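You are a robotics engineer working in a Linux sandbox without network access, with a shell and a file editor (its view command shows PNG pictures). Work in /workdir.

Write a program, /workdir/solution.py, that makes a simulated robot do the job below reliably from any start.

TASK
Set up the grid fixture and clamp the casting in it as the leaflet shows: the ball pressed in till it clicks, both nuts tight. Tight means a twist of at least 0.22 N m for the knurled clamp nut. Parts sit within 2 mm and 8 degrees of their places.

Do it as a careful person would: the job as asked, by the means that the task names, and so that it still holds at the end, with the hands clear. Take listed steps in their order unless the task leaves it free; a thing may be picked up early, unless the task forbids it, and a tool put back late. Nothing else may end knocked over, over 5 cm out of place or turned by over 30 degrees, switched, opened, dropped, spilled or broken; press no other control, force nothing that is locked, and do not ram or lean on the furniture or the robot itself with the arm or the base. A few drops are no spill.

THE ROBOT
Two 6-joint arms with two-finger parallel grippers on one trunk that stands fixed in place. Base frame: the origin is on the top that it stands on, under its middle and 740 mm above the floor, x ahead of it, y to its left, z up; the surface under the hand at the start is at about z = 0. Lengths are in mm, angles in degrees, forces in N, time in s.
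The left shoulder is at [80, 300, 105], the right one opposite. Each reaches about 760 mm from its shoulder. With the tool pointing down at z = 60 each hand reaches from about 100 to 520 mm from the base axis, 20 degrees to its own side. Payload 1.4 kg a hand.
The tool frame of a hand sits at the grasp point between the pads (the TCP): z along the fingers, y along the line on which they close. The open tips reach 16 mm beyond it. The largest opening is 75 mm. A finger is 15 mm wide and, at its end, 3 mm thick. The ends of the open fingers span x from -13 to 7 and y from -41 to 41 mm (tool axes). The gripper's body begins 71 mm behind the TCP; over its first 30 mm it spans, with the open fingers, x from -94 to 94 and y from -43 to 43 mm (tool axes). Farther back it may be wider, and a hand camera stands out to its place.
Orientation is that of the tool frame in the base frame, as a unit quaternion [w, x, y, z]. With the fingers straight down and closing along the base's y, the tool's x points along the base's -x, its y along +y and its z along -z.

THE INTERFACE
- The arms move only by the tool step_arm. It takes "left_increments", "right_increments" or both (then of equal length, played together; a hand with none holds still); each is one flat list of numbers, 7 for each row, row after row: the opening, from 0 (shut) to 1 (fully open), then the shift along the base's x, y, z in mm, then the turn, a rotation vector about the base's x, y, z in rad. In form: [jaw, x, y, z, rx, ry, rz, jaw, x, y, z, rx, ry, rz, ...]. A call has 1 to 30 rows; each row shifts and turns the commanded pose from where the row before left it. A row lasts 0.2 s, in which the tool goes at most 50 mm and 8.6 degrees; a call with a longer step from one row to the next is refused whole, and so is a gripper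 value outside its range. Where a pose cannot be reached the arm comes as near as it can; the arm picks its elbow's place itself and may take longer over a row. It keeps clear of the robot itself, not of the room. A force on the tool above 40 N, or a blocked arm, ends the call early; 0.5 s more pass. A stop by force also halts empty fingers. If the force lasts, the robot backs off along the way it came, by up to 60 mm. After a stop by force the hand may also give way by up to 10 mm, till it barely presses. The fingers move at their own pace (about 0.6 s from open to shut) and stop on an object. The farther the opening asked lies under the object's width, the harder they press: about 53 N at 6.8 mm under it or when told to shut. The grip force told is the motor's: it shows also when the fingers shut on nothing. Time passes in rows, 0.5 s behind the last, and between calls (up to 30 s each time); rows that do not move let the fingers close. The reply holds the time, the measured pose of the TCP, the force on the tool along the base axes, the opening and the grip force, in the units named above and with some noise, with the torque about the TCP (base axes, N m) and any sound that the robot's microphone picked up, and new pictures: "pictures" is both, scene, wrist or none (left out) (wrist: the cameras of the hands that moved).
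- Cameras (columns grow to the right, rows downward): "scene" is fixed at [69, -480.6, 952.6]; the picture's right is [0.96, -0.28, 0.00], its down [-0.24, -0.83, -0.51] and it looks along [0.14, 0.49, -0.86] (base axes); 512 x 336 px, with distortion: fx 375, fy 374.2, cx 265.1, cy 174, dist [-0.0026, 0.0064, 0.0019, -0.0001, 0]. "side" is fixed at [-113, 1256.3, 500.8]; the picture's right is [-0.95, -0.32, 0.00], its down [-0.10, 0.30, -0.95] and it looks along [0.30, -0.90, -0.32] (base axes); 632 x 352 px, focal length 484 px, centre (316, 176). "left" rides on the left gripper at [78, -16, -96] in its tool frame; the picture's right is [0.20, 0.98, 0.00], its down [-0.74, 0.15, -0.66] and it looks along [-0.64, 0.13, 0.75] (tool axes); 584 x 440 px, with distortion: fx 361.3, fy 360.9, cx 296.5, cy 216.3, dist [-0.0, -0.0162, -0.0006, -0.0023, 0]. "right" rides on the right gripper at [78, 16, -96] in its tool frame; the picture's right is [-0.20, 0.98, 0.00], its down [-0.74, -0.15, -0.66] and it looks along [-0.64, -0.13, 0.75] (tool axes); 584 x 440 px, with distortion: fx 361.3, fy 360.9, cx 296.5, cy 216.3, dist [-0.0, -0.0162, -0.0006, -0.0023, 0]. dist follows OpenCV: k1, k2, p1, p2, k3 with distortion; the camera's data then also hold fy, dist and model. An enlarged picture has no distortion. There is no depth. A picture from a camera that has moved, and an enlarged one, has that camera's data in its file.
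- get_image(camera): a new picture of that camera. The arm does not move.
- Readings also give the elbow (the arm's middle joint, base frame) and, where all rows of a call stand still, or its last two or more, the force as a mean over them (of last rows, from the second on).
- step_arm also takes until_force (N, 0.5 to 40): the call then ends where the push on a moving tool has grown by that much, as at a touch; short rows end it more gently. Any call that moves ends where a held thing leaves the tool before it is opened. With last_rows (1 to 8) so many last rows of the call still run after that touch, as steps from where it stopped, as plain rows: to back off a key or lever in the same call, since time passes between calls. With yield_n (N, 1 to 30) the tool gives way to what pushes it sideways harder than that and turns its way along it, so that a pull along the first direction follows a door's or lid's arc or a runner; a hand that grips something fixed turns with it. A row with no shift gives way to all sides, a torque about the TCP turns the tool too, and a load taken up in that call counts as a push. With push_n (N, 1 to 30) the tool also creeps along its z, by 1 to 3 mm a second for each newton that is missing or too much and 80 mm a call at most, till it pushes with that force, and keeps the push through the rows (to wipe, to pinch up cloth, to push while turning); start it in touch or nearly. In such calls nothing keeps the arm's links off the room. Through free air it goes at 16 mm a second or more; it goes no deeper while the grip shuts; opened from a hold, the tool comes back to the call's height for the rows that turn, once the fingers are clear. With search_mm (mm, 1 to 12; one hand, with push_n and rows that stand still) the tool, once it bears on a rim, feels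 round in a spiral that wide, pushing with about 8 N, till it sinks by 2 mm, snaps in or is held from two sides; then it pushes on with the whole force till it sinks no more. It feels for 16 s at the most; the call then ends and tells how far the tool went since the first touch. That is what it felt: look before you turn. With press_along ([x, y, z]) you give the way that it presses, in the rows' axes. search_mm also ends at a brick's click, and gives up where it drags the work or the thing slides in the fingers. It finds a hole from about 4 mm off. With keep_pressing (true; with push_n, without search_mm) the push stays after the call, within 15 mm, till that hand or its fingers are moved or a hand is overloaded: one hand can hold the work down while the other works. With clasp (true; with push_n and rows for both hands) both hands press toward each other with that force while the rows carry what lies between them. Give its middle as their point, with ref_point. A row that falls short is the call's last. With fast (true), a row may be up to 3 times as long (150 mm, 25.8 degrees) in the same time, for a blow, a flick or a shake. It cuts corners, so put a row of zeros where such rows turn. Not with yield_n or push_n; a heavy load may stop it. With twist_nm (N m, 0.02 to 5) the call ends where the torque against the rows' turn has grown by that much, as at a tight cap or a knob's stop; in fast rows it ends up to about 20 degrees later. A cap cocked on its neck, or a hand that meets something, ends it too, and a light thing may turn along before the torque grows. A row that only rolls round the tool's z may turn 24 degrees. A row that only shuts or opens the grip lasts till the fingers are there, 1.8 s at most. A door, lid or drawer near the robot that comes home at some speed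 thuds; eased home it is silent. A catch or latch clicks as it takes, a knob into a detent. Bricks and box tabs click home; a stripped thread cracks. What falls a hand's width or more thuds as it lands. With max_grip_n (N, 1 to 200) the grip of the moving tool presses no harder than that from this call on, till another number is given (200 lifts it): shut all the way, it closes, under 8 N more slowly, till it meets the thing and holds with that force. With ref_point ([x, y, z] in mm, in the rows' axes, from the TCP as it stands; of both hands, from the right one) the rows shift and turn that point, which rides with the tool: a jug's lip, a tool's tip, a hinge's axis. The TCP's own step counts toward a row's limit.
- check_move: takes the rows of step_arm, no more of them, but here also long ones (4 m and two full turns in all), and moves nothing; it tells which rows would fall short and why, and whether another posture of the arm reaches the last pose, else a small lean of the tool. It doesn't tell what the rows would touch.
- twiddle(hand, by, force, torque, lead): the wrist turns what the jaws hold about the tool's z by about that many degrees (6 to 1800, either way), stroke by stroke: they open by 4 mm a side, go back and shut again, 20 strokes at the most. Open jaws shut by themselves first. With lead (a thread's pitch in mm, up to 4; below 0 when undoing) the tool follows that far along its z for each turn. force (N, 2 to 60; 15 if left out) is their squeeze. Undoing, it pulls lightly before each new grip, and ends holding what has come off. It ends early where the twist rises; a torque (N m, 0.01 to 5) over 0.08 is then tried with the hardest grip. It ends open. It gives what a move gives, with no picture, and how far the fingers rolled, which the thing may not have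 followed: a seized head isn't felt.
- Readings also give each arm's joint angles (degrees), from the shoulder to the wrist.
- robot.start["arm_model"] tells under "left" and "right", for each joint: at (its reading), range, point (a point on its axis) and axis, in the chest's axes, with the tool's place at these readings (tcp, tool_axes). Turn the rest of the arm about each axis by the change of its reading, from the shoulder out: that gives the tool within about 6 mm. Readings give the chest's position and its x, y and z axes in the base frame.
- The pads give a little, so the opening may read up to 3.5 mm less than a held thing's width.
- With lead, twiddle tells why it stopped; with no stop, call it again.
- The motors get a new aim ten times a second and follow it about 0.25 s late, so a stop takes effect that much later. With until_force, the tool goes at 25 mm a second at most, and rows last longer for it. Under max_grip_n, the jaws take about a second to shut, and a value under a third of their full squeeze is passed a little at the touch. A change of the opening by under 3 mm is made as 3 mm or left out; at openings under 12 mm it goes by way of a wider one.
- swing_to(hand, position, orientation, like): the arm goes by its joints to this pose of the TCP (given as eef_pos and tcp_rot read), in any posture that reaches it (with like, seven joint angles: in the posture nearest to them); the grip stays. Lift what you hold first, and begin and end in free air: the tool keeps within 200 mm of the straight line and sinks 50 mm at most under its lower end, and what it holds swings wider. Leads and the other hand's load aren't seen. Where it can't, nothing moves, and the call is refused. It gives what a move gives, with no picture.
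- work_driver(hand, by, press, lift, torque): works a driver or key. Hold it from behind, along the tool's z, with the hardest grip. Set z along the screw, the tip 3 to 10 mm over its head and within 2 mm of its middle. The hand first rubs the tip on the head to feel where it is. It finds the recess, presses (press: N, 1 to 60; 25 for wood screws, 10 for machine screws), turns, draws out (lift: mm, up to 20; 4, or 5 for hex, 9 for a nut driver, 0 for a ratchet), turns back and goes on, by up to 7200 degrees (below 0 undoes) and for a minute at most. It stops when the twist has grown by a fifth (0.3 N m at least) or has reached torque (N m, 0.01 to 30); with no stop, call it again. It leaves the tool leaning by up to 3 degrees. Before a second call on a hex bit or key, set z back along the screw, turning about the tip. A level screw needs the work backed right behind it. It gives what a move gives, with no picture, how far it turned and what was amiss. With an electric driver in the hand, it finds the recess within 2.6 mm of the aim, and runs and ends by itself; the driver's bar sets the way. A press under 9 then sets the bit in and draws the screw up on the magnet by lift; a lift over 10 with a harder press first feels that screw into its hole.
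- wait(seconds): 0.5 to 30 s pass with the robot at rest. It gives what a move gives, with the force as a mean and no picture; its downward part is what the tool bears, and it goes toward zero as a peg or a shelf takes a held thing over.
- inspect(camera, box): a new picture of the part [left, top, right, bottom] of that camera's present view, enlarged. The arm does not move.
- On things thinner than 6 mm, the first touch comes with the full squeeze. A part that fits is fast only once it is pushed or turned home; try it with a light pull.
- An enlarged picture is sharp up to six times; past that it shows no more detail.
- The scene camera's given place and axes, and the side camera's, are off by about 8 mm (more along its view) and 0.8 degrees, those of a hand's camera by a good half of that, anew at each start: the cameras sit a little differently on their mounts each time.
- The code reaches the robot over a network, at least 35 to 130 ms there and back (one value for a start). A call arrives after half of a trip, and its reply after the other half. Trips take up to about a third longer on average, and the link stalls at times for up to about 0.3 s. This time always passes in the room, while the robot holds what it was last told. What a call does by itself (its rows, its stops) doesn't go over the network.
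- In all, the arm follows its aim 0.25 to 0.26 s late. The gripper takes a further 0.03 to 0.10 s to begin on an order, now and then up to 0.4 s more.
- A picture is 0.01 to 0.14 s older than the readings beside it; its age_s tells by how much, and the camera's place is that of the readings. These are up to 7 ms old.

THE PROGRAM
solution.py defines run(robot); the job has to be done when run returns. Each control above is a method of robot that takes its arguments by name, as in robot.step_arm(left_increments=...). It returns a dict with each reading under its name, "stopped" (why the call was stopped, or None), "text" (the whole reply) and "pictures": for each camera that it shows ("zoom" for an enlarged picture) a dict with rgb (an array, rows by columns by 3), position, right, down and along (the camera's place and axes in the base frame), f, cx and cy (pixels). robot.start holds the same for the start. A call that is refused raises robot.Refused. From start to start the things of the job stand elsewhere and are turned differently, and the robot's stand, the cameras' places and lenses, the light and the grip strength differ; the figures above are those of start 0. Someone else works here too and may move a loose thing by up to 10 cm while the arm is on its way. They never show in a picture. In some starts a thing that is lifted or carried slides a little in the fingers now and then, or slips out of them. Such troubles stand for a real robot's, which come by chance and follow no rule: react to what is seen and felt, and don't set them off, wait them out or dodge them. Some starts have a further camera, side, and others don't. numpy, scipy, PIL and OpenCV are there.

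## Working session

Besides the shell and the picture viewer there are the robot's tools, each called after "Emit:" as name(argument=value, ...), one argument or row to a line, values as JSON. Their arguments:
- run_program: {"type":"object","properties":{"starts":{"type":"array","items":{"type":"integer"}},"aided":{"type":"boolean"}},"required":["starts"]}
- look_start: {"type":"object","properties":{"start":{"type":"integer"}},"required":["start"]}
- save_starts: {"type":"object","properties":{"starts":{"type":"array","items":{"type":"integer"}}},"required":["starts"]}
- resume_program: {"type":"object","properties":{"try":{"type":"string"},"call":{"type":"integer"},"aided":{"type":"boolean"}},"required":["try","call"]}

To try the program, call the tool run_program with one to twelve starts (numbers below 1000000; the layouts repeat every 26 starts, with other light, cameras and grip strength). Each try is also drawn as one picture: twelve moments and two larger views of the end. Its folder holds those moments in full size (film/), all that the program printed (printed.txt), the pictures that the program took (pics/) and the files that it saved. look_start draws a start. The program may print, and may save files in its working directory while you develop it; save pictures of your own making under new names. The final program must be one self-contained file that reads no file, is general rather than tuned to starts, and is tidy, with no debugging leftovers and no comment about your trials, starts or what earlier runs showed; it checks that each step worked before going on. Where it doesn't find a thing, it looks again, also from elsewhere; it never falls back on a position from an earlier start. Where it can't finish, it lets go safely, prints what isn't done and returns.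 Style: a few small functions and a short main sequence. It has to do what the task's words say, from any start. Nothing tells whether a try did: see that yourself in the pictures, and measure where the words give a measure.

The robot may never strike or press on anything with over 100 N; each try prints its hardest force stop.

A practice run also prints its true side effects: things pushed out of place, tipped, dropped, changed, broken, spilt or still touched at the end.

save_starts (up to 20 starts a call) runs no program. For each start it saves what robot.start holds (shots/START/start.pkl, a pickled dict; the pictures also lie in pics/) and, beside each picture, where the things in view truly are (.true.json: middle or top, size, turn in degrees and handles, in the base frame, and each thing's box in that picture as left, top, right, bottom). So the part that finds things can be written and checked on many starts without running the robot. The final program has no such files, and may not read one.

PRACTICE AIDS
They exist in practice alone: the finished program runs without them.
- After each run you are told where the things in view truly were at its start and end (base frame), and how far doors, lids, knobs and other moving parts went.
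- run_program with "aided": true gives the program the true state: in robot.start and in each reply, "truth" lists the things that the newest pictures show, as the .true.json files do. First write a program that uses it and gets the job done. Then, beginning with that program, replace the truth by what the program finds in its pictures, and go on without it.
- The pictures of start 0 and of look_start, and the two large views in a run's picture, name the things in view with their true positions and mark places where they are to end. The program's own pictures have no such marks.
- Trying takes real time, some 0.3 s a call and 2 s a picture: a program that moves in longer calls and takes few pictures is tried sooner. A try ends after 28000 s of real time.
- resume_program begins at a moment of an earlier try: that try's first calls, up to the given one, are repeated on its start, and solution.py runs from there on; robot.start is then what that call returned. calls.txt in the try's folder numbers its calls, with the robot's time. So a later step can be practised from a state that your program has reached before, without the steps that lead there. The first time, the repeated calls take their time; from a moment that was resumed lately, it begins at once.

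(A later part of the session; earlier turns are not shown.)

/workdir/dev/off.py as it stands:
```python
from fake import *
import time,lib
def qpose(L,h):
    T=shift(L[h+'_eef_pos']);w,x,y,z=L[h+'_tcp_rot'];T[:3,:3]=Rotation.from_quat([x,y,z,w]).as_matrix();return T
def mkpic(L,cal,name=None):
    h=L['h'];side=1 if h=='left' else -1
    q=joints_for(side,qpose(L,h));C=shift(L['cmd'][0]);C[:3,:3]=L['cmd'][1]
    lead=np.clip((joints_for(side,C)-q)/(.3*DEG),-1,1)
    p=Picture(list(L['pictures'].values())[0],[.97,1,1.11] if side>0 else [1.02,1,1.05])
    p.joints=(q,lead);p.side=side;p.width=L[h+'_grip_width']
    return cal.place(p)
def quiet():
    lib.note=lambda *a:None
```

```bash
cd /workdir/dev && cat src/70_cell* src/80_plan*
```

```text
# ---------------------------------------------------------------- looking round the bench

def grid(*ranges):
    """Every combination of the values, as one flat array for each range."""
    return [values.ravel() for values in np.meshgrid(*ranges, indexing="ij")]


class Cell:
    """Both arms and all that is known of the bench."""

    def __init__(self, robot):
        self.calibration = Calibration()
        self.arms = [Arm(robot, side, self.calibration) for side in (1, -1)]
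        self.floors, self.parts, self.busy_at = [TABLE], [], None
        # Until they are seen, the things on the bench and behind it are given ample room.
        self.furniture = [box(400, 2000, 0, 300, (785, 0)).moved(turn(2, angle) @ shift(120 * abs(angle), 0, 0))
                          for angle in (-0.8, 0, 0.8)] + [CLUTTER]

    @property
    def plate(self):
        return self.calibration.plate()

    def hulls(self, but=None):
        return [solid for part in self.parts if part is not but for solid in part.hull]

    def obstacles(self, arm, but=None):
        return self.floors + STANDS + self.furniture + self.hulls(but) + self.other(arm).parked()

    def other(self, arm):
        return self.arms[arm.side > 0]

    def level(self, points):
        """The height of the bench, the plate or the block under these points."""
        flat = points[..., None, :] * [1, 1, 0]
        return np.max([(floor.distance(flat) < 1e-6) * floor.top for floor in self.floors], 0)

    def hover(self, arm, tool, height=HOVER):
        """Brings a hand to rest straight over a pose."""
        self.go(arm, arm.joints_at(raised(tool, height)))
        arm.settle(raised(tool, height))

    def park(self, arm):
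        if np.abs(arm.aim - arm.rest).max() > 5 * DEG:
            arm.travel(arm.rest, self.obstacles(arm))

    def go(self, arm, q):
        """Parks the other arm and takes this one to the joint angles."""
        self.park(self.other(arm))
        arm.travel(q, self.obstacles(arm))

    def admits(self, arm, tool):
        """Whether the robot lets a hand come down on this pose, which is in doubt near its own body."""
        above, q = arm.joints_at(raised(tool, [HOVER, 0]))
        if arm.gaps(np.array([above, q]), STANDS + self.other(arm).parked(), OPEN).min() >= FAR:
            return True
        self.park(self.other(arm))
        sway = 2.5 * DITHER
        return arm.admits([np.r_[q[0], arm.rest[1:]], above + sway, q + sway, q - sway, above - sway])

    def viewpoints(self, arm, point, distance):
        """Joint angles at which the hand's camera sees the point, and how slanted each view is."""
        azimuth, slant, spin = grid(DEG * np.arange(0, 360, 30), DEG * np.array([8, 20, 32, 44, 55]),
                                    DEG * np.arange(0, 360, 20))
        cameras = shift(point) @ turn(2, azimuth) @ turn(1, slant) @ shift(0, 0, distance) @ DOWN @ turn(2, spin)
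        q = arm.joints_at(cameras @ turn(0, -14 * DEG) @ inv(true_mount(arm.side, arm.errors)))
        keep = (joint_room(q) > 6 * DEG) & (q[:, 2] > 45 * DEG) & (np.abs(q[:, [0, 4]]) < [1.9, 1.1]).all(1)
        for solid in STANDS:
            keep &= ~solid.hides(cameras[:, :3, 3], point + 30 * Z, 15)
        keep[keep] = arm.gaps(q[keep], self.obstacles(arm)) > 30
        return q[keep], slant[keep]

    def look_at(self, point):
        """A picture of this point by whichever hand sees it well, or None."""
        offers = [(abs(slant / DEG - 22) + 8 * norm(q - arm.aim) + 0.1 * distance + 10 * CHANCE.random(), arm, q)
                  for arm in self.arms for distance in (340, 420)
                  for q, slant in zip(*self.viewpoints(arm, point, distance))]
        return self.photograph(*min(offers, key=lambda offer: offer[0])[1:]) if offers else None

    def photograph(self, arm, q):
        """A picture from these joint angles, or None. If it shows the plate, it adds to the calibration."""
        arm.opening = OPEN
        try:
            self.go(arm, q)
            arm.play(np.array([q] * 3))
        except Trouble:
            note("no photo")
            return None
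        picture = arm.look()
        guess = spot_plate(picture)
        if guess is not None:
            fit = fit_pose(picture, PLATE, guess, [5] * 3 + [2 * DEG] * 3, 1.5)
            note("plate", arm.name, round(fit.support, 2), fit.count, tw(fit.pose, self.plate))
            if fit.support > 0.6:
                self.calibration.add_view(picture, fit)
        return self.calibration.place(picture)

    def find_plate(self):
        for x, y in itertools.product((350, 250, 450), (-100, 100, -300, 300)):
            self.look_at(np.array([x, y, 0.0]))
            if self.calibration.plate_known:
                self.furniture = [WALL.moved(self.plate), tent(700).moved(self.plate @ shift(0, 110, -TOP)), CLUTTER]
                return
        raise Trouble("the plate is not to be seen")

    def calibrate(self, arm):
        """Views the plate from postures that differ as much as they can."""
        q = np.vstack([self.viewpoints(arm, self.plate[:3, 3], distance)[0] for distance in (240, 300, 360, 420)])
        novelty, pictures = 100 - norm(q - arm.aim, axis=1), []
        while len(q) and len(self.calibration.views[arm.side]) < 7 and len(pictures) < 12:
            chosen = q[novelty.argmax()]
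            novelty = np.minimum(novelty, norm((q - chosen) * [2, 1, 1, 1, 1, 0.7], axis=1))
            pictures.append(self.photograph(arm, chosen))
        return [picture for picture in pictures if picture]

    def sweep(self, start, pictures=()):
        """Yields pictures of every stretch of the bench that those given don't show, from the start outwards."""
        spots = apply(self.plate, CHART[5:-25:10, 2::10].reshape(-1, 3))
        reach = np.hypot(spots[:, 0] - 60, np.abs(spots[:, 1]) - 300)
        spots = spots[(reach > 90) & (reach < 660) & (norm(spots, axis=1) > 90) & (spots[:, 0] > 0)]
        for picture in pictures:
            spots = spots[~picture.shows(spots, STANDS, 30)]
        while len(spots):
            gaps = norm(spots - spots[norm(spots - start, axis=1).argmin()], axis=1)
            picture = self.look_at(spots[gaps < 200].mean(0))
            note("sweep", len(spots), spots[gaps < 200].mean(0), picture and picture.side)
            spots = spots[(gaps > 50) & ~(picture.shows(spots, STANDS, 30) if picture else gaps < 100)]
            if picture:
                yield picture

    def chart(self, picture, points, screens):
        """The picture's colours at points of the plate's frame, and whether each point is seen."""
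        points = apply(self.plate, points)
        return picture.sample(picture.project(points)), picture.shows(points, screens)

    def find_furniture(self, pictures):
        """Places the leaflet and the wooden block."""
        plate = [solid.moved(self.plate) for solid in PLATE.solids]
        paper = wood = 0
        for picture in pictures:
            colours, seen = self.chart(picture, CHART, STANDS + plate)
            paper += seen * (1.5 * greyness(colours) - 0.5)
            colours, seen = self.chart(picture, CHART + BLOCK.top * Z, STANDS + plate)
            wood += seen * (2 * likeness(colours, "wood") - 1)
        blocks = match_outline(np.clip(wood, -1, 1), BLOCK, DEG * np.arange(0, 180, 2), 0.7)
        feet = match_outline(np.clip(paper, -1, 1), box(210, 50, 0, 1, (0, 50)), DEG * np.arange(-30, 31), 0.4)
        note("furniture", [(pose[:2, 3], heading(pose[:, 0]) / DEG) for pose in [*blocks[:1], *feet[:1]]])
        self.floors = [TABLE, plate[0]] + [BLOCK.moved(self.plate @ pose) for pose in blocks[:1]]
        self.furniture = [WALL.moved(self.plate), *plate[1:]] + [tent(215).moved(self.plate @ pose) for pose in feet[:1]]

    def round_parts(self, picture, screens):
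        """Yields the parts that are told by their colour."""
        rings = apply(self.plate, [place[:3, 3] for kind in PEGS for place in kind.places])
        for kind in PEGS + [NUT]:
            for pixel in blobs(picture, kind.paint):
                guesses = []
                for floor in self.floors:
                    point = picture.on_level([pixel], floor.top + 12)
                    charted = (np.abs(apply(inv(self.plate), point)[0, :2]) < -CHART[0, 0, :2]).all()
                    if charted and self.level(point) == floor.top and picture.shows(point, screens, 12):
                        guesses += postures(kind, picture, pixel, floor.top)
                if guesses and norm(picture.on_level(pixel, TOP) - rings, axis=1).min() > 11:
                    yield best_fit(picture, kind, guesses, 4)

    def dark_parts(self, picture, screens):
        """Yields the parts that are grey against the bench, or dark against the plate or the block."""
        levels = self.level(apply(self.plate, CHART))
        colours, seen = self.chart(picture, CHART + np.multiply.outer(levels + 10, Z), screens)
        value = colours.max(2)
        lightest = cv2.dilate(value * ((levels > 0) & seen), np.ones((31, 31)))
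        dark = np.where(levels > 0, np.clip(6 - 10 * value / (lightest + 1), -1, 1), greyness(colours))
        for kind in (CASTING, STRAP):
            for pose in self.plate @ match_outline(seen * dark, kind.hull[0], DEG * np.arange(0, 180, 10), 0.9):
                yield best_fit(picture, kind, [raised(pose, self.level(pose[:3, 3]))], 7)

    def take_stock(self, picture):
        """Brings the loose parts up to date with a picture."""
        screens = STANDS + self.furniture + self.floors[1:] + self.other(picture).parked()
        screens += [solid for part in self.parts if part.seated for solid in part.hull]
        for part in self.parts:
            if not part.seated and picture.shows(part.body[None] + 3 * Z, screens + self.hulls(part), 30):
                part.support *= 1 if best_fit(picture, part.kind, [part.pose], 6).support > 0.3 else 0.7
        self.parts = [part for part in self.parts if part.seated or part.support > 0.4]
        for new in [*self.round_parts(picture, screens), *self.dark_parts(picture, screens)]:
            old = min(self.parts, key=lambda part: norm(part.body - new.body), default=None)
            if old is None or norm(old.body - new.body) > (17 if old.kind.round else 25):
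                self.parts += [new] * int(new.support > 0.5)
            elif not old.seated and new.support > old.support and new.kind is old.kind:
                old.pose, old.support = new.pose, new.support
            elif not old.seated and new.support > old.support:
                self.parts[self.parts.index(old)] = new

    def survey(self):
        """Calibrates the arms on the plate and finds everything on the bench."""
        for arm in self.arms:
            arm.play(arm.rows([np.r_[arm.aim[0], arm.rest[1:]], arm.rest]))
        self.find_plate()
        pictures = [picture for arm in self.arms[::-1] for picture in self.calibrate(arm)]
        self.calibration.pin_plate()
        self.busy_at = self.plate[:3, 3]
        pictures += self.sweep(2000 * Y, [self.calibration.place(picture) for picture in pictures])
        self.find_furniture([self.calibration.place(picture) for picture in pictures])
        for picture in pictures:
            self.take_stock(picture)
        note("stock", *[f"\n   {p.kind.name} {p.support:.2f} {p.body} {p.pose[2, 2]:.0f}" for p in self.parts])

    def free_places(self, kind):
        return [place for place in kind.places if not any(part.place is place for part in self.parts)]

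    def unfinished(self):
        return [part for part in self.parts if part.seated and not part.done]

    def finished(self, kind):
        return sum(part.kind is kind and part.done for part in self.parts) == len(kind.places)

    def loose(self, kind):
        """The best attested loose parts of a kind, as many as are still needed."""
        parts = [part for part in self.parts if part.kind is kind and not part.seated]
        return sorted(parts, key=lambda part: -part.support)[:len(self.free_places(kind))]

    def search(self, kind):
        """Looks for missing parts of a kind, from where a hand was last busy outwards."""
        start = self.busy_at * [1, 1, 0]
        pictures = itertools.chain(filter(None, map(self.look_at, [start] * 2)), self.sweep(start))
        while len(self.loose(kind)) < len(self.free_places(kind)) and (picture := next(pictures, None)):
            self.take_stock(picture)


# ---------------------------------------------------------------- choosing grips

TILTS, SPINS = DEG * np.arange(-175, 185, 5), DEG * np.arange(0, 360, 10)


def grip_pose(kind, tilt, spin):
    """The tool in the part's frame. A tilt turns it about the line on which the fingers close."""
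    bend = np.sin(2 * np.abs(tilt))[..., None]
    return (shift(kind.grip + 2 * bend * Z) @ turn(2, spin) @ turn(1, tilt) @ DOWN
            @ shift((-11 - 1.5 * np.abs(bend)) * Z))


def grip_table(kind):
    """All grips, by tilt and spin; two more rows take a lying part by its ends."""
    endwise = shift(np.mean(kind.ends) * Z) @ turn(2, SPINS) @ turn(0, DEG * np.array([[90], [-90]])) @ shift(-9 * Z)
    return np.vstack([grip_pose(kind, *np.meshgrid(TILTS, SPINS, indexing="ij")), endwise])


def elbow_room(cell, arm, part, pose, q, opening):
    """The gaps of a hand that is open round the part at this pose; it may all but touch what the part rests on."""
    under = [floor for floor in cell.floors if floor.top == cell.level(pose[:3, 3])]
    beside = [solid for solid in cell.obstacles(arm, part) if solid not in under]
    under += [CASTING.hull[0].moved(pose)] * (part.kind is CASTING)
    return np.minimum(arm.gaps(q, beside, opening, []), 3 * arm.gaps(q, under, opening, []) + 6)


def grip_costs(cell, part, pose, grips, hover=HOVER):
    """How awkward these grips, all of one span, are for each arm with the part at this pose; inf if they can't be."""
    tools, opening = pose @ grips.reshape(-1, 4, 4), part.kind.opening(grips[0, 0])
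    upright = (tools[:, 2, 2] < -0.5) & (np.abs(tools[:, 2, 1]) < 0.36)
    costs = np.full((2, len(tools)), np.inf)
    for arm, row in zip(cell.arms, costs):
        q, above = (arm.joints_at(raised(tools[upright], z)) for z in (0, hover))
        room = np.minimum(joint_room(q), joint_room(above)) / DEG
        index, q, room = (values[room > 2] for values in (np.flatnonzero(upright), q, room))
        gaps = elbow_room(cell, arm, part, pose, q, opening)
        row[index] = np.where(gaps > -3, 80 / np.clip(gaps, 0.5, 16) - 40 * np.minimum(gaps, 0)
                              + 40 / np.minimum(room, 12)
                              + 12 * (1 + tools[index, 2, 2]) + 40 * np.abs(tools[index, 2, 1])
                              + 0.5 * np.abs(q[:, 5]), np.inf)
    return costs.reshape(2, *grips.shape[:2])


def spin_costs(kind):
    """The cost of gripping with one spin and putting down with another.

    A round part needs no certain spin. A strap that is gripped askew turns into line with the fingers.
    """
    skew = np.abs(wrapped(SPINS[:, None] - SPINS))
    if kind is STRAP:
        return np.where((skew < 35 * DEG) & (np.abs(np.sin(SPINS)) < 0.01), 50 * skew, np.inf)
    return np.where(kind.round | (skew < DEG), 0, np.inf)


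def stopovers(cell, part):
    """Free poses on the bench or the plate where the part can be put down for a new grip."""
    kind, poses = part.kind, []
    spots = [(x, y, -TOP) for x in range(-240, 241, 60) for y in (-150, -215)]
    for x, y, z in spots + [(x, y, 0) for x in (-105, -45, 15) for y in (-45, 45)]:
        for lying, rest in enumerate(kind.rests[:2]):
            turns = [0] if kind.round and not lying else np.arange(8) * np.pi / 4
            poses += [cell.plate @ shift(x, y, z) @ turn(2, angle) @ rest for angle in turns if lying or z < 0]
    poses = np.array(poses)
    return poses[gaps_between(kind.hull, raised(poses, 8), cell.obstacles(cell.arms[0], part)) > 7]


@dataclass
class Leg:
    """One carry: which arm grips which part how, and where it puts it."""
    cost: float
    arm: Arm
    part: Part
    grip: np.ndarray     # the tool in the part's frame, before the fingers shut
    release: np.ndarray  # the tool in the target's frame
    target: np.ndarray
    place: np.ndarray    # the target in the plate's frame; None for a stopover


def plan_legs(cell, part, place, stops, whim):
    """For each way to grip the part, the first carry of the best way to the place with up to so many stopovers."""
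    kind, spins, grips = part.kind, spin_costs(part.kind), grip_table(part.kind)
    targets = [cell.plate @ place, *(stopovers(cell, part) if stops else [])]
    hovers = [HOVER, kind.entry + 25] + [HOVER] * (len(targets) - 1)
    costs = np.array([np.hstack([grip_costs(cell, part, pose, rows, hover) for rows in (grips[:-2], grips[-2:])])
                      for pose, hover in zip([part.pose, *targets], hovers)])
    costs += whim * CHANCE.random(costs.shape)
    taking, costs = costs[0], costs[1:]
    onward = np.r_[0, np.full(len(targets) - 1, np.inf)]
    for _ in range(stops):
        putting = (costs + onward[:, None, None, None]).min(0)
        onward[1:] = (costs[1:] + (putting[:, :, None] + spins).min(-1)).min((1, 2, 3))
        onward[1:] += [10 + 15 * (cell.level(pose[:3, 3]) > 0) for pose in targets[1:]]
    putting = costs + onward[:, None, None, None]
    total = taking[..., None] + spins + putting.min(0)[:, :, None]
    for side, tilt, first in np.argwhere(total.min(-1) < np.inf):
        last = total[side, tilt, first].argmin()
        stop = putting[:, side, tilt, last].argmin()
        yield Leg(total[side, tilt, first, last], cell.arms[side], part, grips[tilt, first], grips[tilt, last],
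                  targets[stop], None if stop else place)


def cheapest(cell, legs, limit=np.inf):
    """The cheapest of the legs that the robot admits, or None."""
    return next((leg for leg in sorted(legs, key=lambda leg: leg.cost) if leg.cost < limit
                 and cell.admits(leg.arm, leg.part.pose @ leg.grip)
                 and cell.admits(leg.arm, leg.target @ leg.release)), None)


def choose_leg(cell, kind, whim):
    """The best next carry for any loose part of this kind; whim varies the choice."""
    loose = cell.loose(kind)
    if not loose:
        raise Trouble(f"no loose {kind.name} is to be seen")
    loose = [part for part in loose if cell.floors[1].distance(part.body[None] * [1, 1, 0]) < 0] or loose
    for stops, limit in ((0, 70 + 2 * whim), (2, np.inf)):
        pairs = itertools.product(loose, cell.free_places(kind))
        if leg := cheapest(cell, [leg for pair in pairs for leg in plan_legs(cell, *pair, stops, whim)], limit):
            note("leg", kind.name, np.round(leg.cost), leg.arm.name, "from", leg.part.body, round(leg.part.pose[2, 2]), "tilt", round(np.arccos(-(leg.part.pose @ leg.grip)[2, 2]) / DEG), "to", leg.target[:3, 3], round(leg.target[2, 2]), "tilt", round(np.arccos(-(leg.target @ leg.release)[2, 2]) / DEG), "span", kind.span(leg.grip))
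            return leg
    cell.busy_at = loose[0].body
    cell.parts.remove(loose[0])
    raise Trouble(f"the {kind.name} can't be gripped where it lies")
```

```bash
cd /workdir/dev && cat src/85_carry* src/90_job*
```

```text
# ---------------------------------------------------------------- measuring at close range

def spun_like(kind, pose, other):
    """The same pose; that of a round part is spun about its axis to lie nearest to the other."""
    between = inv(pose) @ other
    return pose @ turn(2, kind.round * np.arctan2(between[1, 0] - between[0, 1], between[0, 0] + between[1, 1]))


def sight_loose(cell, arm, part):
    """Measures a loose part from the hand that hovers over it."""
    expected, part.support = part.pose, 0.45
    cell.take_stock(arm.look())
    if part in cell.parts:
        picture = arm.close_up(part)
        picture.screens += cell.floors[1:] + cell.hulls(part)
        guesses = [shift(x, y, 0) @ part.pose for x, y in itertools.product((0, -6, 6), repeat=2)]
        seen = best_fit(picture, part.kind, guesses, 4)
        note("loose", part.kind.name, round(part.support, 2), round(seen.support, 2), tw(spun_like(part.kind, seen.pose, expected), expected))
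        if seen.support > 0.3:
            part.pose, part.support = spun_like(part.kind, seen.pose, expected), max(seen.support, 0.6)
            return
        cell.parts.remove(part)
    raise Trouble(f"the {part.kind.name} is no longer where it was")


def sight_plate(cell, arm):
    """The plate's pose as this hand sees it, which takes out what is left of the arm's errors."""
    picture = arm.look()
    picture.screens += [solid.moved(picture.tool) for solid in arm.load] + cell.hulls()
    fit = fit_pose(picture, PLATE, cell.plate, [3] * 3 + [0.5 * DEG] * 3, 5)
    note("  plate", round(fit.support, 2), fit.count, tw(fit.pose, cell.plate))
    return fit.pose if fit.support > 0.5 and fit.count > 30 else cell.plate


def sight_held(arm):
    """Measures how the part sits in the fingers, where it may have slid."""
    kind = arm.part.kind
    if not arm.grips():
        raise Trouble(f"the {kind.name} has slipped out")
    picture = arm.close_up(Part(kind, arm.tool @ arm.held))
    best, pads = Fit(picture.tool @ arm.held, 0.2), picture.tool @ shift(11 * Z)
    for drop, swing in itertools.product((0, 5, 10), DEG * np.array([0, -12, 12])):
        guess = raised(pads @ turn(1, swing) @ shift(-11 * Z) @ arm.held, -drop)
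        fit = fit_pose(picture, kind.shape, guess, [2, 1, 2, DEG, 4 * DEG, DEG], 3, picture.tool)
        if fit.support - 0.08 * bool(drop or swing) > best.support:
            best = fit
    note("  held", round(best.support, 2), best.count, tw(inv(picture.tool) @ best.pose, arm.held))
    arm.held = inv(picture.tool) @ best.pose


def sight_seated(cell, arm, part):
    """Measures a part at its place; gives that place as the hand sees it, and the part's offset from it."""
    plate, picture = sight_plate(cell, arm), arm.close_up(part)
    to_local = plate @ inv(cell.plate)
    picture.screens += [solid.moved(plate) for solid in PLATE.solids]
    picture.screens += [solid.moved(to_local) for solid in cell.hulls(part)]
    slack = [1, 1, 4, DEG, DEG, STILL if part.kind.round else 2 * DEG]
    fit = max((fit_pose(picture, part.kind.shape, raised(to_local @ part.pose, z), slack) for z in (0, 4, 9)),
              key=lambda fit: fit.support)
    part.pose, part.support = inv(to_local) @ fit.pose if fit.support > 0.45 else part.pose, fit.support
    note("  seated", part.kind.name, round(fit.support, 2), fit.count, tw(inv(plate @ part.place) @ fit.pose, np.eye(4)))
    return plate @ part.place, (inv(plate @ part.place) @ fit.pose)[:3, 3]


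def sits_well(part, offset):
    return part.support > 0.3 and norm(offset[:2]) < 2 and offset[2] < (5 if part.kind is BALL else 2.5)


def confirm(cell, part, arm=None):
    """Makes sure, from several sides if need be, that a part sits in its place; if not, it counts as loose."""
    for _ in range(3):
        if not arm and (picture := cell.look_at(part.body)):
            arm = cell.arms[picture.side < 0]
        if arm and sits_well(part, sight_seated(cell, arm, part)[1]):
            part.done = part.kind not in (BALL, NUT)
            return
        arm = None
    part.place = None
    if part.support < 0.5:
        cell.parts.remove(part)
    raise Trouble(f"the {part.kind.name} did not sit in its place")


# ---------------------------------------------------------------- carrying

def roomy_opening(cell, leg, tool):
    """The opening that shares the room between the part and its neighbours; None if there is none."""
    q, least = leg.arm.joints_at(tool[None]), leg.part.kind.opening(leg.grip)
    gap = elbow_room(cell, leg.arm, leg.part, leg.part.pose, q, least)[0] if joint_room(q)[0] > 0 else -np.inf
    return least + np.clip(gap - 2, -2, 10) if gap > -3.5 else None


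def take(cell, leg):
    """Picks the part up; False if it turns out to lie otherwise than planned."""
    arm, part, planned = leg.arm, leg.part, leg.part.pose
    arm.opening, cell.busy_at = OPEN, part.body
    cell.hover(arm, planned @ leg.grip)
    sight_loose(cell, arm, part)
    tool, moved = part.pose @ leg.grip, difference(part.pose, planned)
    opening = roomy_opening(cell, leg, tool)
    if not opening or norm(moved[:3]) > 12 or norm(moved[3:]) > 12 * DEG or not cell.admits(arm, tool):
        return False
    arm.opening = opening
    arm.slide(tool, HOVER, 0, shake=1.1)
    note("  at grip", round(opening), tw(arm.tool, tool), arm.read("wrist_force"))
    arm.set_jaws(0)
    if not arm.grips(part.kind.span(leg.grip)):
        raise Trouble(f"the fingers missed the {part.kind.name}")
    held = inv(arm.tool) @ tool @ inv(leg.release)
    arm.part, arm.held = part, shift(-(held @ leg.release)[:3, 3] * Y) @ held
    cell.parts.remove(part)
    arm.play(arm.joints_at(raised(tool, np.linspace(0, HOVER, 5)[1:])))
    return True


def line_up(cell, leg, height):
    """The tool pose that brings the part onto its target, measured from this height over it."""
    arm = leg.arm
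    arm.settle(raised(leg.target @ leg.release, height))
    sight_held(arm)
    target = leg.target if leg.place is None else sight_plate(cell, arm) @ leg.place
    pose = spun_like(leg.part.kind, target, leg.target @ leg.release @ arm.held)
    return pose @ inv(arm.held)


def peck(arm, tool, entry):
    """Lowers the held part onto its place with a light push; if it sinks, takes it home and says so."""
    heights, push = (np.interp(range(19), [4, 10, 18], values) for values in ([4, -2, -6], [0, 0.5, 2.8]))
    heights = np.maximum(entry + heights, -2)
    arm.glide(raised(tool, heights), 1.1, 4, push, arm.held[:3, 3])
    note("  down", tw(arm.tool, tool), arm.read("wrist_force"))
    if difference(arm.tool, tool)[2] > max(entry - 2, 4):
        return False
    push = np.interp(range(14), [0, 9, 13], [2.8, 2, 0])
    arm.glide(raised(tool, np.interp(range(14), [0, 8], [heights[-1], -2])), 1.0, 1, push, arm.held[:3, 3])
    note("  home", tw(arm.tool, tool), arm.read("wrist_force"))
    return difference(arm.tool, tool)[2] < 4.5 + 2 * (arm.part.kind is BALL)


def insert(cell, leg):
    """Pecks at the place and round it till the part is home, measuring anew now and then."""
    arm, entry = leg.arm, leg.part.kind.entry
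    for counts in ([0, 1, 2, 3], [0, 4, 5, 6], [0, 7, 8, 9, 10], [0, 11, 12, 13, 14, 15]):
        tool = line_up(cell, leg, entry + 20)
        arm.settle(raised(tool, entry + 4), 0.7)
        note("  over", tw(arm.tool, raised(tool, entry + 4)))
        if any(peck(arm, shift(0.9 * np.sqrt(n) * turn(2, 2.4 * n)[:3, 0]) @ tool, entry) for n in counts):
            return
        arm.slide(tool, entry - 6, entry + 15, tail=1)
    raise Trouble(f"the {leg.part.kind.name} did not go into its place")


def book(cell, leg):
    """Notes that the part has left the hand and should now be at its target."""
    leg.part.pose, leg.part.place, cell.busy_at = leg.target, leg.place, leg.arm.tool[:3, 3]
    cell.parts.append(leg.part)
    leg.arm.part = None


def put(cell, leg):
    """Takes the held part to its target and lets go of it there."""
    arm, part, tool = leg.arm, leg.part, leg.target @ leg.release
    if leg.place is None:
        cell.go(arm, arm.joints_at(raised(tool, HOVER)))
        tool = line_up(cell, leg, 25)
        arm.slide(tool, 25, -2)
    else:
        cell.go(arm, arm.joints_at(raised(tool, part.kind.entry + 25)))
        insert(cell, leg)
    book(cell, leg)
    arm.let_go(roomy_opening(cell, leg, tool) or part.kind.opening(leg.grip))


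def carry(cell, leg):
    """Makes one leg of a part's way; a part that can't be delivered is put back."""
    if take(cell, leg):
        origin = leg.part.pose @ leg.grip @ inv(leg.release)
        try:
            put(cell, leg)
        except Trouble:
            if leg.arm.part and leg.arm.grips():
                leg.arm.rise()
                put(cell, replace(leg, target=origin, place=None))
            elif leg.arm.part and norm((leg.arm.tool - leg.target)[:2, 3]) < 25:
                book(cell, leg)
            raise
        if leg.part.seated:
            confirm(cell, leg.part, leg.arm)


# ---------------------------------------------------------------- pressing and screwing

SEAT, TIGHT, THREAD = -7.0, 0.37, 1.25  # the nut's last offset, the twist as read, and the pitch


def press_home(cell, ball):
    """Presses on top of the ball, with the fingertips a little apart, till it clicks."""
    costs = grip_costs(cell, ball, raised(ball.pose, 30), grip_table(BALL)[:-2])
    costs += 60 * np.abs(TILTS)[:, None] + CHANCE.random(costs.shape)
    side, tilt, spin = np.unravel_index(costs.argmin(), costs.shape)
    arm, touch = cell.arms[side], shift(0, 0, 26) @ turn(2, SPINS[spin]) @ turn(1, TILTS[tilt]) @ DOWN @ shift(-23.4 * Z)
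    arm.opening = OPEN
    cell.hover(arm, ball.pose @ touch, 20)
    tool = sight_seated(cell, arm, ball)[0] @ touch
    arm.opening = 6
    arm.settle(raised(tool, 5), 0.7)
    for push in np.arange(0, 40, 2.5):
        arm.glide(raised(tool, [-2, -2]), 0.6, 2, push, 15 * Z)
        note("  press", push, tw(arm.tool, tool), arm.read("wrist_force"), arm.read("grip_width"))
        if arm.clicked or arm.read("wrist_force")[2] > 32 or norm(difference(arm.tool, tool)[:3]) > 6:
            break
    arm.slide(tool, -5, HOVER, tail=2)
    ball.done = any(arm.clicked for arm in cell.arms)
    if not ball.done:
        confirm(cell, ball, arm)
        raise Trouble("the ball did not click")


def best_stroke(cell, nut):
    """The arm and the grips, five degrees apart, of a long clockwise stroke round the nut."""
    spins, offers = DEG * np.arange(720, -1, -5), []
    for arm, tilt in itertools.product(cell.arms, DEG * np.arange(-30, 31, 5)):
        grips = grip_pose(NUT, np.full(len(spins), tilt), spins)
        q, above = (arm.joints_at(raised(cell.plate @ nut.place @ grips, z)) for z in (SEAT, HOVER))
        free = np.minimum(joint_room(q), joint_room(above)) > 5 * DEG
        free[free] = arm.gaps(q[free], cell.obstacles(arm, nut), NUT.width + 20) > 3
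        for first, end in np.flatnonzero(np.diff(np.r_[0, free, 0])).reshape(-1, 2):
            spare = max(0, end - first - 40) // 2
            offers.append((min(end - first, 40) - 0.5 * abs(tilt) / DEG + CHANCE.random(), arm, grips[first + spare:end - spare]))
    if not offers:
        raise Trouble("no hand can turn the nut")
    return max(offers, key=lambda offer: offer[0])[1:]


def firm_stroke(arm, tools):
    """Turns on in small steps while feeling the twist; gives the last step and the greatest twist."""
    step, twists = 0, [0.0]
    while step < len(tools) - 1 and twists[-1] < TIGHT:
        ahead = tools[step + 1:step + (4 if max(twists[-3:]) < 0.13 else 2)]
        arm.play(arm.joints_at(np.array([*ahead, ahead[-1], ahead[-1]])))
        step += len(ahead)
        twists.append(arm.read("wrist_torque")[2])
        note("    firm", step, twists[-1], tw(arm.tool, tools[step]), arm.read("grip_width"))
        if norm(difference(arm.tool, tools[step])[:3]) > 4 or not arm.grips(NUT.width):
            break
    return step, max(twists)


def tighten(cell, nut):
    """Runs a nut down its stud, stroke by stroke, and tightens it."""
    arm, grips = best_stroke(cell, nut)
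    note("stroke", arm.name, len(grips), np.round(np.arccos(-grips[0, 2, 2]) / DEG))
    arm.opening, firm = NUT.width + 20, 0
    cell.hover(arm, nut.pose @ grips[0])
    place, offset = sight_seated(cell, arm, nut)
    arm.slide(raised(place, offset[2]) @ grips[0], HOVER, 0, shake=1.1)
    for turns in np.arange(0, 12, len(grips) / 72):
        tools, twist = raised(place, offset[2]) @ grips, 0.0
        if turns > 3 and offset[2] > -0.5:
            nut.place = None
            raise Trouble("the nut did not take the thread")
        arm.set_jaws(0)
        if not arm.grips(NUT.width) or not sits_well(nut, offset):
            raise Trouble("the nut is not where it should be")
        if offset[2] - SEAT > 0.8 + THREAD * len(grips) / 72:
            step = len(tools) - 1
            arm.glide(raised(tools, -2), 0.6, 1)
        else:
            step, twist = firm_stroke(arm, tools)
        arm.set_jaws(NUT.width + 20)
        arm.glide(tools[step::-1], 0.7, 6)
        arm.aim = arm.joints
        place, offset = sight_seated(cell, arm, nut)
        firm += (twist >= TIGHT) + (twist >= 0.28)
        if firm >= 2 and offset[2] - SEAT < 1:
            nut.done = True
            return arm.rise()
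    raise Trouble("the nut did not come tight")


# ---------------------------------------------------------------- the job

def recover(cell):
    """After a trouble, takes the busy hand clear and looks again at what it was working on."""
    for arm in cell.arms:
        if arm.part:
            cell.busy_at = arm.tool[:3, 3]
        if arm.part or arm.gaps(arm.joints[None], cell.floors + cell.hulls()).min() < 25:
            with suppress(Trouble):
                arm.let_go(arm.read("grip_width") + 10)
    for part in cell.unfinished():
        with suppress(Trouble):
            confirm(cell, part)


def advance(cell, kind, whim):
    """Does the next thing that the parts of this kind need."""
    unfinished = cell.unfinished()
    if unfinished:
        (press_home if kind is BALL else tighten)(cell, unfinished[0])
    else:
        cell.search(kind)
        carry(cell, choose_leg(cell, kind, whim))


def fit_all(cell, kind):
    """Fits every part of a kind; after each trouble the grips are varied more."""
    troubles = []
    for _ in range(30):
        if len(troubles) < 10 and not cell.finished(kind):
            try:
                advance(cell, kind, 3 * len(troubles))
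            except Trouble as trouble:
                note("TROUBLE", trouble)
                troubles.append(trouble)
                recover(cell)
    if not cell.finished(kind):
        raise troubles[-1] if troubles else Trouble(f"the {kind.name} did not reach its place")


def run(robot):
    cell = Cell(robot)
    try:
        cell.survey()
        for kind in KINDS:
            fit_all(cell, kind)
        print("The fixture is set up and the casting is clamped.")
    except Trouble as trouble:
        print(f"Stopped: {trouble}. Not done:", ", ".join(kind.name for kind in KINDS if not cell.finished(kind)))
    for arm in cell.arms:
        with suppress(Trouble):
            cell.park(arm)
```

```bash
cd /workdir/dev && ls -t *.py | head -12 && cat t50.py && for f in $(ls -t t5*.py | head -4); do echo "=== $f"; cat $f; done; cat ed.py; cat build.py; cat rec.py
```

```text
t53.py
t52.py
t51.py
t50.py
e2_.py
e1_.py
coll.py
lib.py
t49.py
t48.py
sm.py
ed.py
from off import *
def cus(t,names='*'):
    for f in sorted(glob.glob(f'cu_{names}.pkl')):
        for d in pickle.load(open(f,'rb')):
            if d['t']==t:
                d['pic'].rgb=d['pic'].rgb.astype(np.float32);d['run']=f[12:-4];d['K']=KINDS[d['kind']];yield d
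if __name__=='__main__':
    D=[d for d in cus('seated') if d['K'] is not NUT]
    for k in KINDS[:-1]: print(k.name,np.array(sorted(d['sup'] for d in D if d['K'] is k)))
    D.sort(key=lambda d:d['sup']);ims=[]
    for d in D[:20]:
        im=draw(d['pic'],d['K'].shape,d['plate']@d['place']@shift(d['off']));cv2.putText(im,f"{d['run']} {d['n']} {d['sup']:.2f} {d['off']}",(5,25),0,.7,(255,0,0),2);ims.append(im)
    mont(ims,5,scale=.65)
=== t53.py
from t50 import *
import copy
def plain(shape):
    S=[copy.copy(s) for s in shape.solids]
    for s in S: s.paint='steel'
    return Shape(S,shape.spots)
def bf(pic,shape,G,round_=True):
    F=[]
    for g in G:
        tilt, spin = (STILL, STILL) if on_end(g) else (0.03, 0.3)
        F.append(fit_pose(pic,shape,g,[6, 6, 0.7, tilt, tilt, spin],4))
    return max(F,key=lambda f:f.support).support
for d in cus('loose'):
    k=d['K']
    if not k.round: continue
    body=apply(d['pose'],k.grip);pic=d['pic']
    lev=np.max([(f.distance((body*[1,1,0])[None])<1e-6)*f.top for f in d['floors']])
    if d['pose'][2,2]>.5 and lev==0 and d['n']%4: continue
    G=postures(k,pic,pic.project(body),lev);out=[]
    for sh in (k.shape,plain(k.shape)):
        out.append(np.array([bf(pic,sh,[g for g in G if round(g[2,2])==z] or G[:1]) for z in(1,0,-1)]))
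    print(d['run'],d['n'],k.name[-4:],'z',round(d['pose'][2,2]),'lev',lev,'sup %.2f'%d['sup'],*out,flush=True)
=== t52.py
from t50 import *
import copy
def plain(shape):
    S=[copy.copy(s) for s in shape.solids]
    for s in S: s.paint='steel'
    return Shape(S,shape.spots)
D=[d for d in cus('seated') if d['K'] not in PEGS or d['run'] in('5','11')]
for k in KINDS:
    print(k.name);R=[]
    for d in D:
        if d['K'] is not k: continue
        P=d['plate']@d['place'];v=unit(d['pic'].eye-P[:3,3]);sl=[1,1,2,DEG,DEG,STILL if k.round else 2*DEG]
        B=d['before'] if k is NUT else P
        F=[fit_pose(d['pic'],plain(k.shape),raised(B,z),sl) for z in(0,5,13)];f=max(F,key=lambda f:f.support)
        if k is NUT: R.append([d['sup'],f.support,F[1].support,F[2].support,(inv(P)@f.pose)[2,3]-d['off'][2]])
        else: print(d['run'],d['n'],'slant %2.0f'%(np.arccos(v[2])/DEG),'old %.2f'%d['sup'],d['off'].round(1),np.array([f.support for f in F]),(inv(P)@f.pose)[:3,3].round(1))
    if R: print(np.percentile(R,[0,5,50,95,100],axis=0))
=== t51.py
from t50 import *
import copy
def plain(shape):
    S=[copy.copy(s) for s in shape.solids]
    for s in S: s.paint='steel'
    return Shape(S,shape.spots)
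D=[d for d in cus('seated') if d['K'] in PEGS]
def test(d,P,zs,slack):
    sh=plain(d['K'].shape)
    F=[fit_pose(d['pic'],sh,raised(P,z),slack) for z in zs]
    f=max(F,key=lambda f:f.support);return f.support,(inv(P)@f.pose)[:3,3],[x.support for x in F]
for k in PEGS:
    print(k.name)
    for d in D:
        if d['K'] is not k: continue
        P=d['plate']@d['place'];v=unit(d['pic'].eye-P[:3,3])
        a=test(d,P,(0,5,13),[1,1,2,DEG,DEG,STILL]);b=test(d,raised(P,-13),(0,5,13),[1,1,2,DEG,DEG,STILL]);c=test(d,raised(P,-5),(0,5,13),[1,1,2,DEG,DEG,STILL])
        print(d['run'],d['n'],'slant %2.0f'%(np.arccos(v[2])/DEG),'old %.2f'%d['sup'],np.array(a[2]),a[1].round(1),'| -13',np.array(b[2]),b[1][2].round(1),'| -5',np.array(c[2]),c[1][2].round(1))
=== t50.py
from off import *
def cus(t,names='*'):
    for f in sorted(glob.glob(f'cu_{names}.pkl')):
        for d in pickle.load(open(f,'rb')):
            if d['t']==t:
                d['pic'].rgb=d['pic'].rgb.astype(np.float32);d['run']=f[12:-4];d['K']=KINDS[d['kind']];yield d
if __name__=='__main__':
    D=[d for d in cus('seated') if d['K'] is not NUT]
    for k in KINDS[:-1]: print(k.name,np.array(sorted(d['sup'] for d in D if d['K'] is k)))
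    D.sort(key=lambda d:d['sup']);ims=[]
    for d in D[:20]:
        im=draw(d['pic'],d['K'].shape,d['plate']@d['place']@shift(d['off']));cv2.putText(im,f"{d['run']} {d['n']} {d['sup']:.2f} {d['off']}",(5,25),0,.7,(255,0,0),2);ims.append(im)
    mont(ims,5,scale=.65)
def sub(f,a,b):
    import glob
    f=glob.glob(f'/workdir/dev/src/{f}*')[0]
    s=open(f).read();assert s.count(a)==1,(f,a,s.count(a));open(f,'w').write(s.replace(a,b))
import sys,glob,re,os
d=os.path.dirname(os.path.abspath(__file__))
s=''.join(open(f).read() for f in sorted(glob.glob(d+'/src/*.py')))
if sys.argv[1:]==['final']:
    s=re.sub(r'(?m)^ *note\(.*\n','',s).rstrip()+'\n'
else:
    for f in sys.argv[1:]:
        if ':' not in f: s+='\n'+open(f).read()
    s+=open(d+'/rec.py').read()
    for f in sys.argv[1:]:
        if ':' in f: s=s.replace('RESUME=None',f"RESUME=('/workdir/runs/{f.split(':')[0]}/log.pkl',{f.split(':')[1]})")
compile(s,'s','exec');open(d+'/../solution.py','w').write(s)

# ---- development recorder
import pickle as _pk, time as _tm, traceback as _tb
np.set_printoptions(precision=2,suppress=True,linewidth=200)
RESUME=None
def _dec(r): return {**r,'pictures':{c:{**p,'rgb':cv2.imdecode(p['rgb'],1)} for c,p in r.get('pictures',{}).items()}}
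class Rec:
    def __init__(s,robot):
        s._r=robot;s.old=[]
        if RESUME:
            f=open(RESUME[0],'rb');s.old=[_pk.load(f) for _ in range(RESUME[1]+1)];robot.start=_dec(s.old[0][2])
        s.Refused=robot.Refused;s.start=robot.start;s.f=open('log.pkl','wb');s.n=0;s.txt=open('notes.txt','w');s.put('start',{},robot.start)
    def put(s,name,k,r):
        r=dict(r);r['pictures']={c:{**p,'rgb':cv2.imencode('.png',p['rgb'],[cv2.IMWRITE_PNG_COMPRESSION,1])[1]} for c,p in (r.get('pictures') or {}).items()}
        _pk.dump((name,k,r),s.f);s.f.flush();s.last=r
    def __getattr__(s,name):
        def f(**k):
            s.n+=1
            try:
                if s.n<len(s.old):
                    assert s.old[s.n][0]==name,(s.n,name,s.old[s.n][0])
                    if 'refused' in s.old[s.n][2]: raise s.Refused(s.old[s.n][2]['refused'])
                    r=_dec(s.old[s.n][2])
                else: r=getattr(s._r,name)(**k)
            except s.Refused as e:
                s.put(name,k,{'refused':str(e)});note('REFUSED',name,e);raise
            s.put(name,k,r)
            x=[l for l in r['text'].split('\n') if not l.startswith(('left_','right_','time','chest','left joints','right joints'))]
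            if name not in('inspect','get_image') and (x or r.get('stopped')): note('  >',name,r.get('stopped'),x)
            return r
        return f
REC=None
def note(*a):
    if REC is None: print(*a);return
    print(f"[{REC.n} {REC.last.get('time_s',0):.0f}]",*a,file=REC.txt,flush=True)
def tw(a,b): return difference(a,b)*[1,1,1,1/DEG,1/DEG,1/DEG]
_run=run
def run(robot):
    global REC
    REC=Rec(robot);t=_tm.time();c=_tm.process_time()
    try: _run(REC)
    except Exception: note(_tb.format_exc());print(_tb.format_exc()[-600:])
    print('calls',REC.n,'real',round(_tm.time()-t),'cpu',round(_tm.process_time()-c))
```

```bash
cd /workdir/dev && cat lib.py fake.py off.py coll.py t39.py t43.py sm.py; ls cu_*
```

```text
import glob,os,pickle,sys
_d=os.path.dirname(os.path.abspath(__file__))
for _f in sorted(glob.glob(_d+'/'+os.environ.get('SRC','src')+'/*.py')):
    exec(compile(open(_f).read(),_f,'exec'))
from mont import mont
np.set_printoptions(precision=2,suppress=True,linewidth=170)
def draw(pic,shape,pose,im=None,s=1,col=(255,0,255)):
    if im is None: im=cv2.resize(np.clip(255*(pic.rgb/255)**.75,0,255).astype(np.uint8),None,fx=s,fy=s,interpolation=cv2.INTER_CUBIC)
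    b=inv(pose)
    P,_,_,pa=shape.edge_points(apply(b,pic.eye),[x.moved(b) for x in pic.screens],max(.5,4/s/pic.scale(pose[:3,3])))
    for u,p in zip((pic.project(apply(pose,P))+.5)*s-.5,pa):
        if np.abs(u).max()<5000: cv2.circle(im,(int(round(u[0])),int(round(u[1]))),1 if s>1 else 0,(0,255,255) if p=='steel' else col,-1)
    return im
def crop(im,u,r):
    return cv2.getRectSubPix(im,(2*r,2*r),(float(round(u[0]))+.5,float(round(u[1]))+.5))
def note(*a): print(*a)
def tw(a,b): return difference(a,b)*[1,1,1,1/DEG,1/DEG,1/DEG]
def load(run):
    out=[]
    with open(glob.glob(f'/workdir/runs/{run}/log.pkl' if 'start' in run else f'/workdir/runs/{run}*/log.pkl')[0],'rb') as f:
        while True:
            try: out.append(pickle.load(f))
            except EOFError: return out
def dec(r):
    return {**r,'pictures':{c:{**p,'rgb':cv2.imdecode(p['rgb'],1)} for c,p in r.get('pictures',{}).items()}}
def gam(m,g=.75): return np.clip(255*(np.clip(m,0,255)/255)**g,0,255).astype(np.uint8)
from lib import *
class Fake:
    class Refused(Exception): pass
    def __init__(s,n): s.start=pickle.load(open(f'../shots/{n}/start.pkl','rb'))
class End(BaseException): pass
class Replay:
    class Refused(Exception): pass
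    def __init__(s,run,upto=10**9):
        s.L=load(run);s.start=dec(s.L[0][2]);s.n=0;s.upto=upto
    def __getattr__(s,name):
        def f(**k):
            s.n+=1
            if s.n>=len(s.L) or s.n>s.upto: raise End
            n,kk,r=s.L[s.n]
            if n!=name: print('MISMATCH',s.n,n,name);raise End
            if 'refused' in r: raise s.Refused(r['refused'])
            return dec(r)
        return f
def frame(tb,name):
    while tb:
        if tb.tb_frame.f_code.co_name==name: return tb.tb_frame.f_locals
        tb=tb.tb_next
from fake import *
import time,lib
def qpose(L,h):
    T=shift(L[h+'_eef_pos']);w,x,y,z=L[h+'_tcp_rot'];T[:3,:3]=Rotation.from_quat([x,y,z,w]).as_matrix();return T
def mkpic(L,cal,name=None):
    h=L['h'];side=1 if h=='left' else -1
    q=joints_for(side,qpose(L,h));C=shift(L['cmd'][0]);C[:3,:3]=L['cmd'][1]
    lead=np.clip((joints_for(side,C)-q)/(.3*DEG),-1,1)
    p=Picture(list(L['pictures'].values())[0],[.97,1,1.11] if side>0 else [1.02,1,1.05])
    p.joints=(q,lead);p.side=side;p.width=L[h+'_grip_width']
    return cal.place(p)
def quiet():
    lib.note=lambda *a:None
"""Replays runs and keeps the close-ups: SRC=src_v4 python3 coll.py 025_start1 ..."""
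from fake import *
import lib,copy
def slim(p):
    p=copy.copy(p);p.rgb=p.rgb.astype(np.float16);return p
for name in sys.argv[1:]:
    lib.CHANCE=np.random.default_rng(0);lib.note=lambda *a:None
    R=Replay(name);out=[];st={}
    if not hasattr(lib,'O'): lib.O=(lib.Arm.close_up,lib.Arm.look,lib.sight_plate,lib.sight_seated,lib.sight_loose,lib.sight_held)
    O=lib.O
    def cu(s,p): st['zoom']=O[0](s,p);return st['zoom']
    def lk(s): st['wide']=O[1](s);return st['wide']
    def sp(c,a): st['plate']=O[2](c,a);return st['plate']
    def ss(c,a,p):
        b=p.pose.copy();r=O[3](c,a,p)
        out.append(dict(t='seated',n=R.n,kind=KINDS.index(p.kind),pic=slim(st['zoom']),plate=st['plate'],place=p.place,before=st['plate']@inv(c.plate)@b,sup=p.support,off=r[1]));return r
    def sl(c,a,p):
        b=p.pose.copy();st['zoom']=None
        try: O[4](c,a,p)
        finally:
            if st['zoom'] is not None: out.append(dict(t='loose',n=R.n,kind=KINDS.index(p.kind),pic=slim(st['zoom']),before=b,pose=p.pose,sup=p.support,floors=c.floors,plate=c.plate))
    def sh(a):
        b=a.held.copy();O[5](a);out.append(dict(t='held',n=R.n,kind=KINDS.index(a.part.kind),pic=slim(st['zoom']),before=b,held=a.held))
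    lib.Arm.close_up,lib.Arm.look,lib.sight_plate,lib.sight_seated,lib.sight_loose,lib.sight_held=cu,lk,sp,ss,sl,sh
    try: lib.run(R)
    except End: pass
    print(name,R.n,len(R.L),len(out),flush=True)
    pickle.dump(out,open(f'cu_{name}.pkl','wb'))
from d17 import *
def world(n):
    cell,_=get(n)
    cell.floors,cell.furniture,ps=pickle.load(open(f'w_{n}.pkl','rb'))
    cell.parts=[Part(KINDS[k],p,s) for k,p,s in ps]
    for a in cell.arms: a.aim=a.rest
    return cell
if __name__=='__main__':
  for n in map(int,sys.argv[1:]):
    cell=world(n);print('== start',n)
    for kind in KINDS:
        while cell.free_places(kind):
            t=time.time()
            try: leg=choose_leg(cell,kind,0)
            except Trouble as e: print('TROUBLE',e);break
            leg.part.pose=leg.target;leg.part.place=leg.place
            if time.time()-t>2: print('   took',round(time.time()-t,1))
from t39 import *
for n in map(int,sys.argv[1:]):
    cell=world(n);o=[]
    cell.furniture[1]=PLATE.solids[1].moved(cell.plate);lib.note=lambda *a:None
    for kind in KINDS:
        while cell.free_places(kind):
            try: leg=choose_leg(cell,kind,0)
            except Trouble as e: o.append('TROUBLE');break
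            o.append(f"{kind.name.split()[-1]}:{leg.arm.name[0]}{leg.cost:.0f}"+('>' if leg.place is None else ''))
            leg.part.pose=leg.target;leg.part.place=leg.place
            if kind is NUT:
                a,g=best_stroke(cell,leg.part);o.append(f"[{a.name[0]}{len(g)}/{np.arccos(-g[0,2,2])/DEG:.0f}]")
    print(n,*o,flush=True)
"""Summary of runs: python3 sm.py 025"""
import sys,glob,re,numpy as np
for d in sorted(sum((glob.glob(f'/workdir/runs/{a}*') for a in sys.argv[1:]),[])):
    try: T=open(d+'/notes.txt').read().split('\n')
    except OSError: continue
    g=lambda p:[l for l in T if re.search(p,l)]
    sup=lambda p,i:[float(re.search(p+r'[a-z ]* ((?:-?[\d.]+ ?)+)',l).group(1).split()[i]) for l in g(p)]
    tries=[];n=0
    for l in T:
        if ' down ' in l: n+=1
        if ' leg ' in l and n: tries.append(n);n=0
    tries.append(n)
    mn=lambda v:min(v) if v else None
    print(d[14:],'tries',''.join(map(str,tries)),'legs',len(g(r'\] leg')),'min loose',mn(sup(r'\] loose',1)),'held',mn(sup(r'\]   held',0)),'plate',mn(sup(r'\]   plate',0)),'seated',mn(sup(r'\]   seated',0)),'press',[l.split()[3] for l in g(' press ')][-1:],'stock',len(g(r'^   [a-z]')))
    for l in g(r'TROUBLE|REFUSED|Traceback|Error|no photo|heard: (?!snap)')[:12]: print('     ',l[:170])
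cu_025_start1.pkl
cu_025_start10.pkl
cu_025_start11.pkl
cu_025_start2.pkl
cu_025_start4.pkl
cu_025_start5.pkl
cu_025_start6.pkl
cu_025_start7.pkl
cu_025_start9.pkl
```

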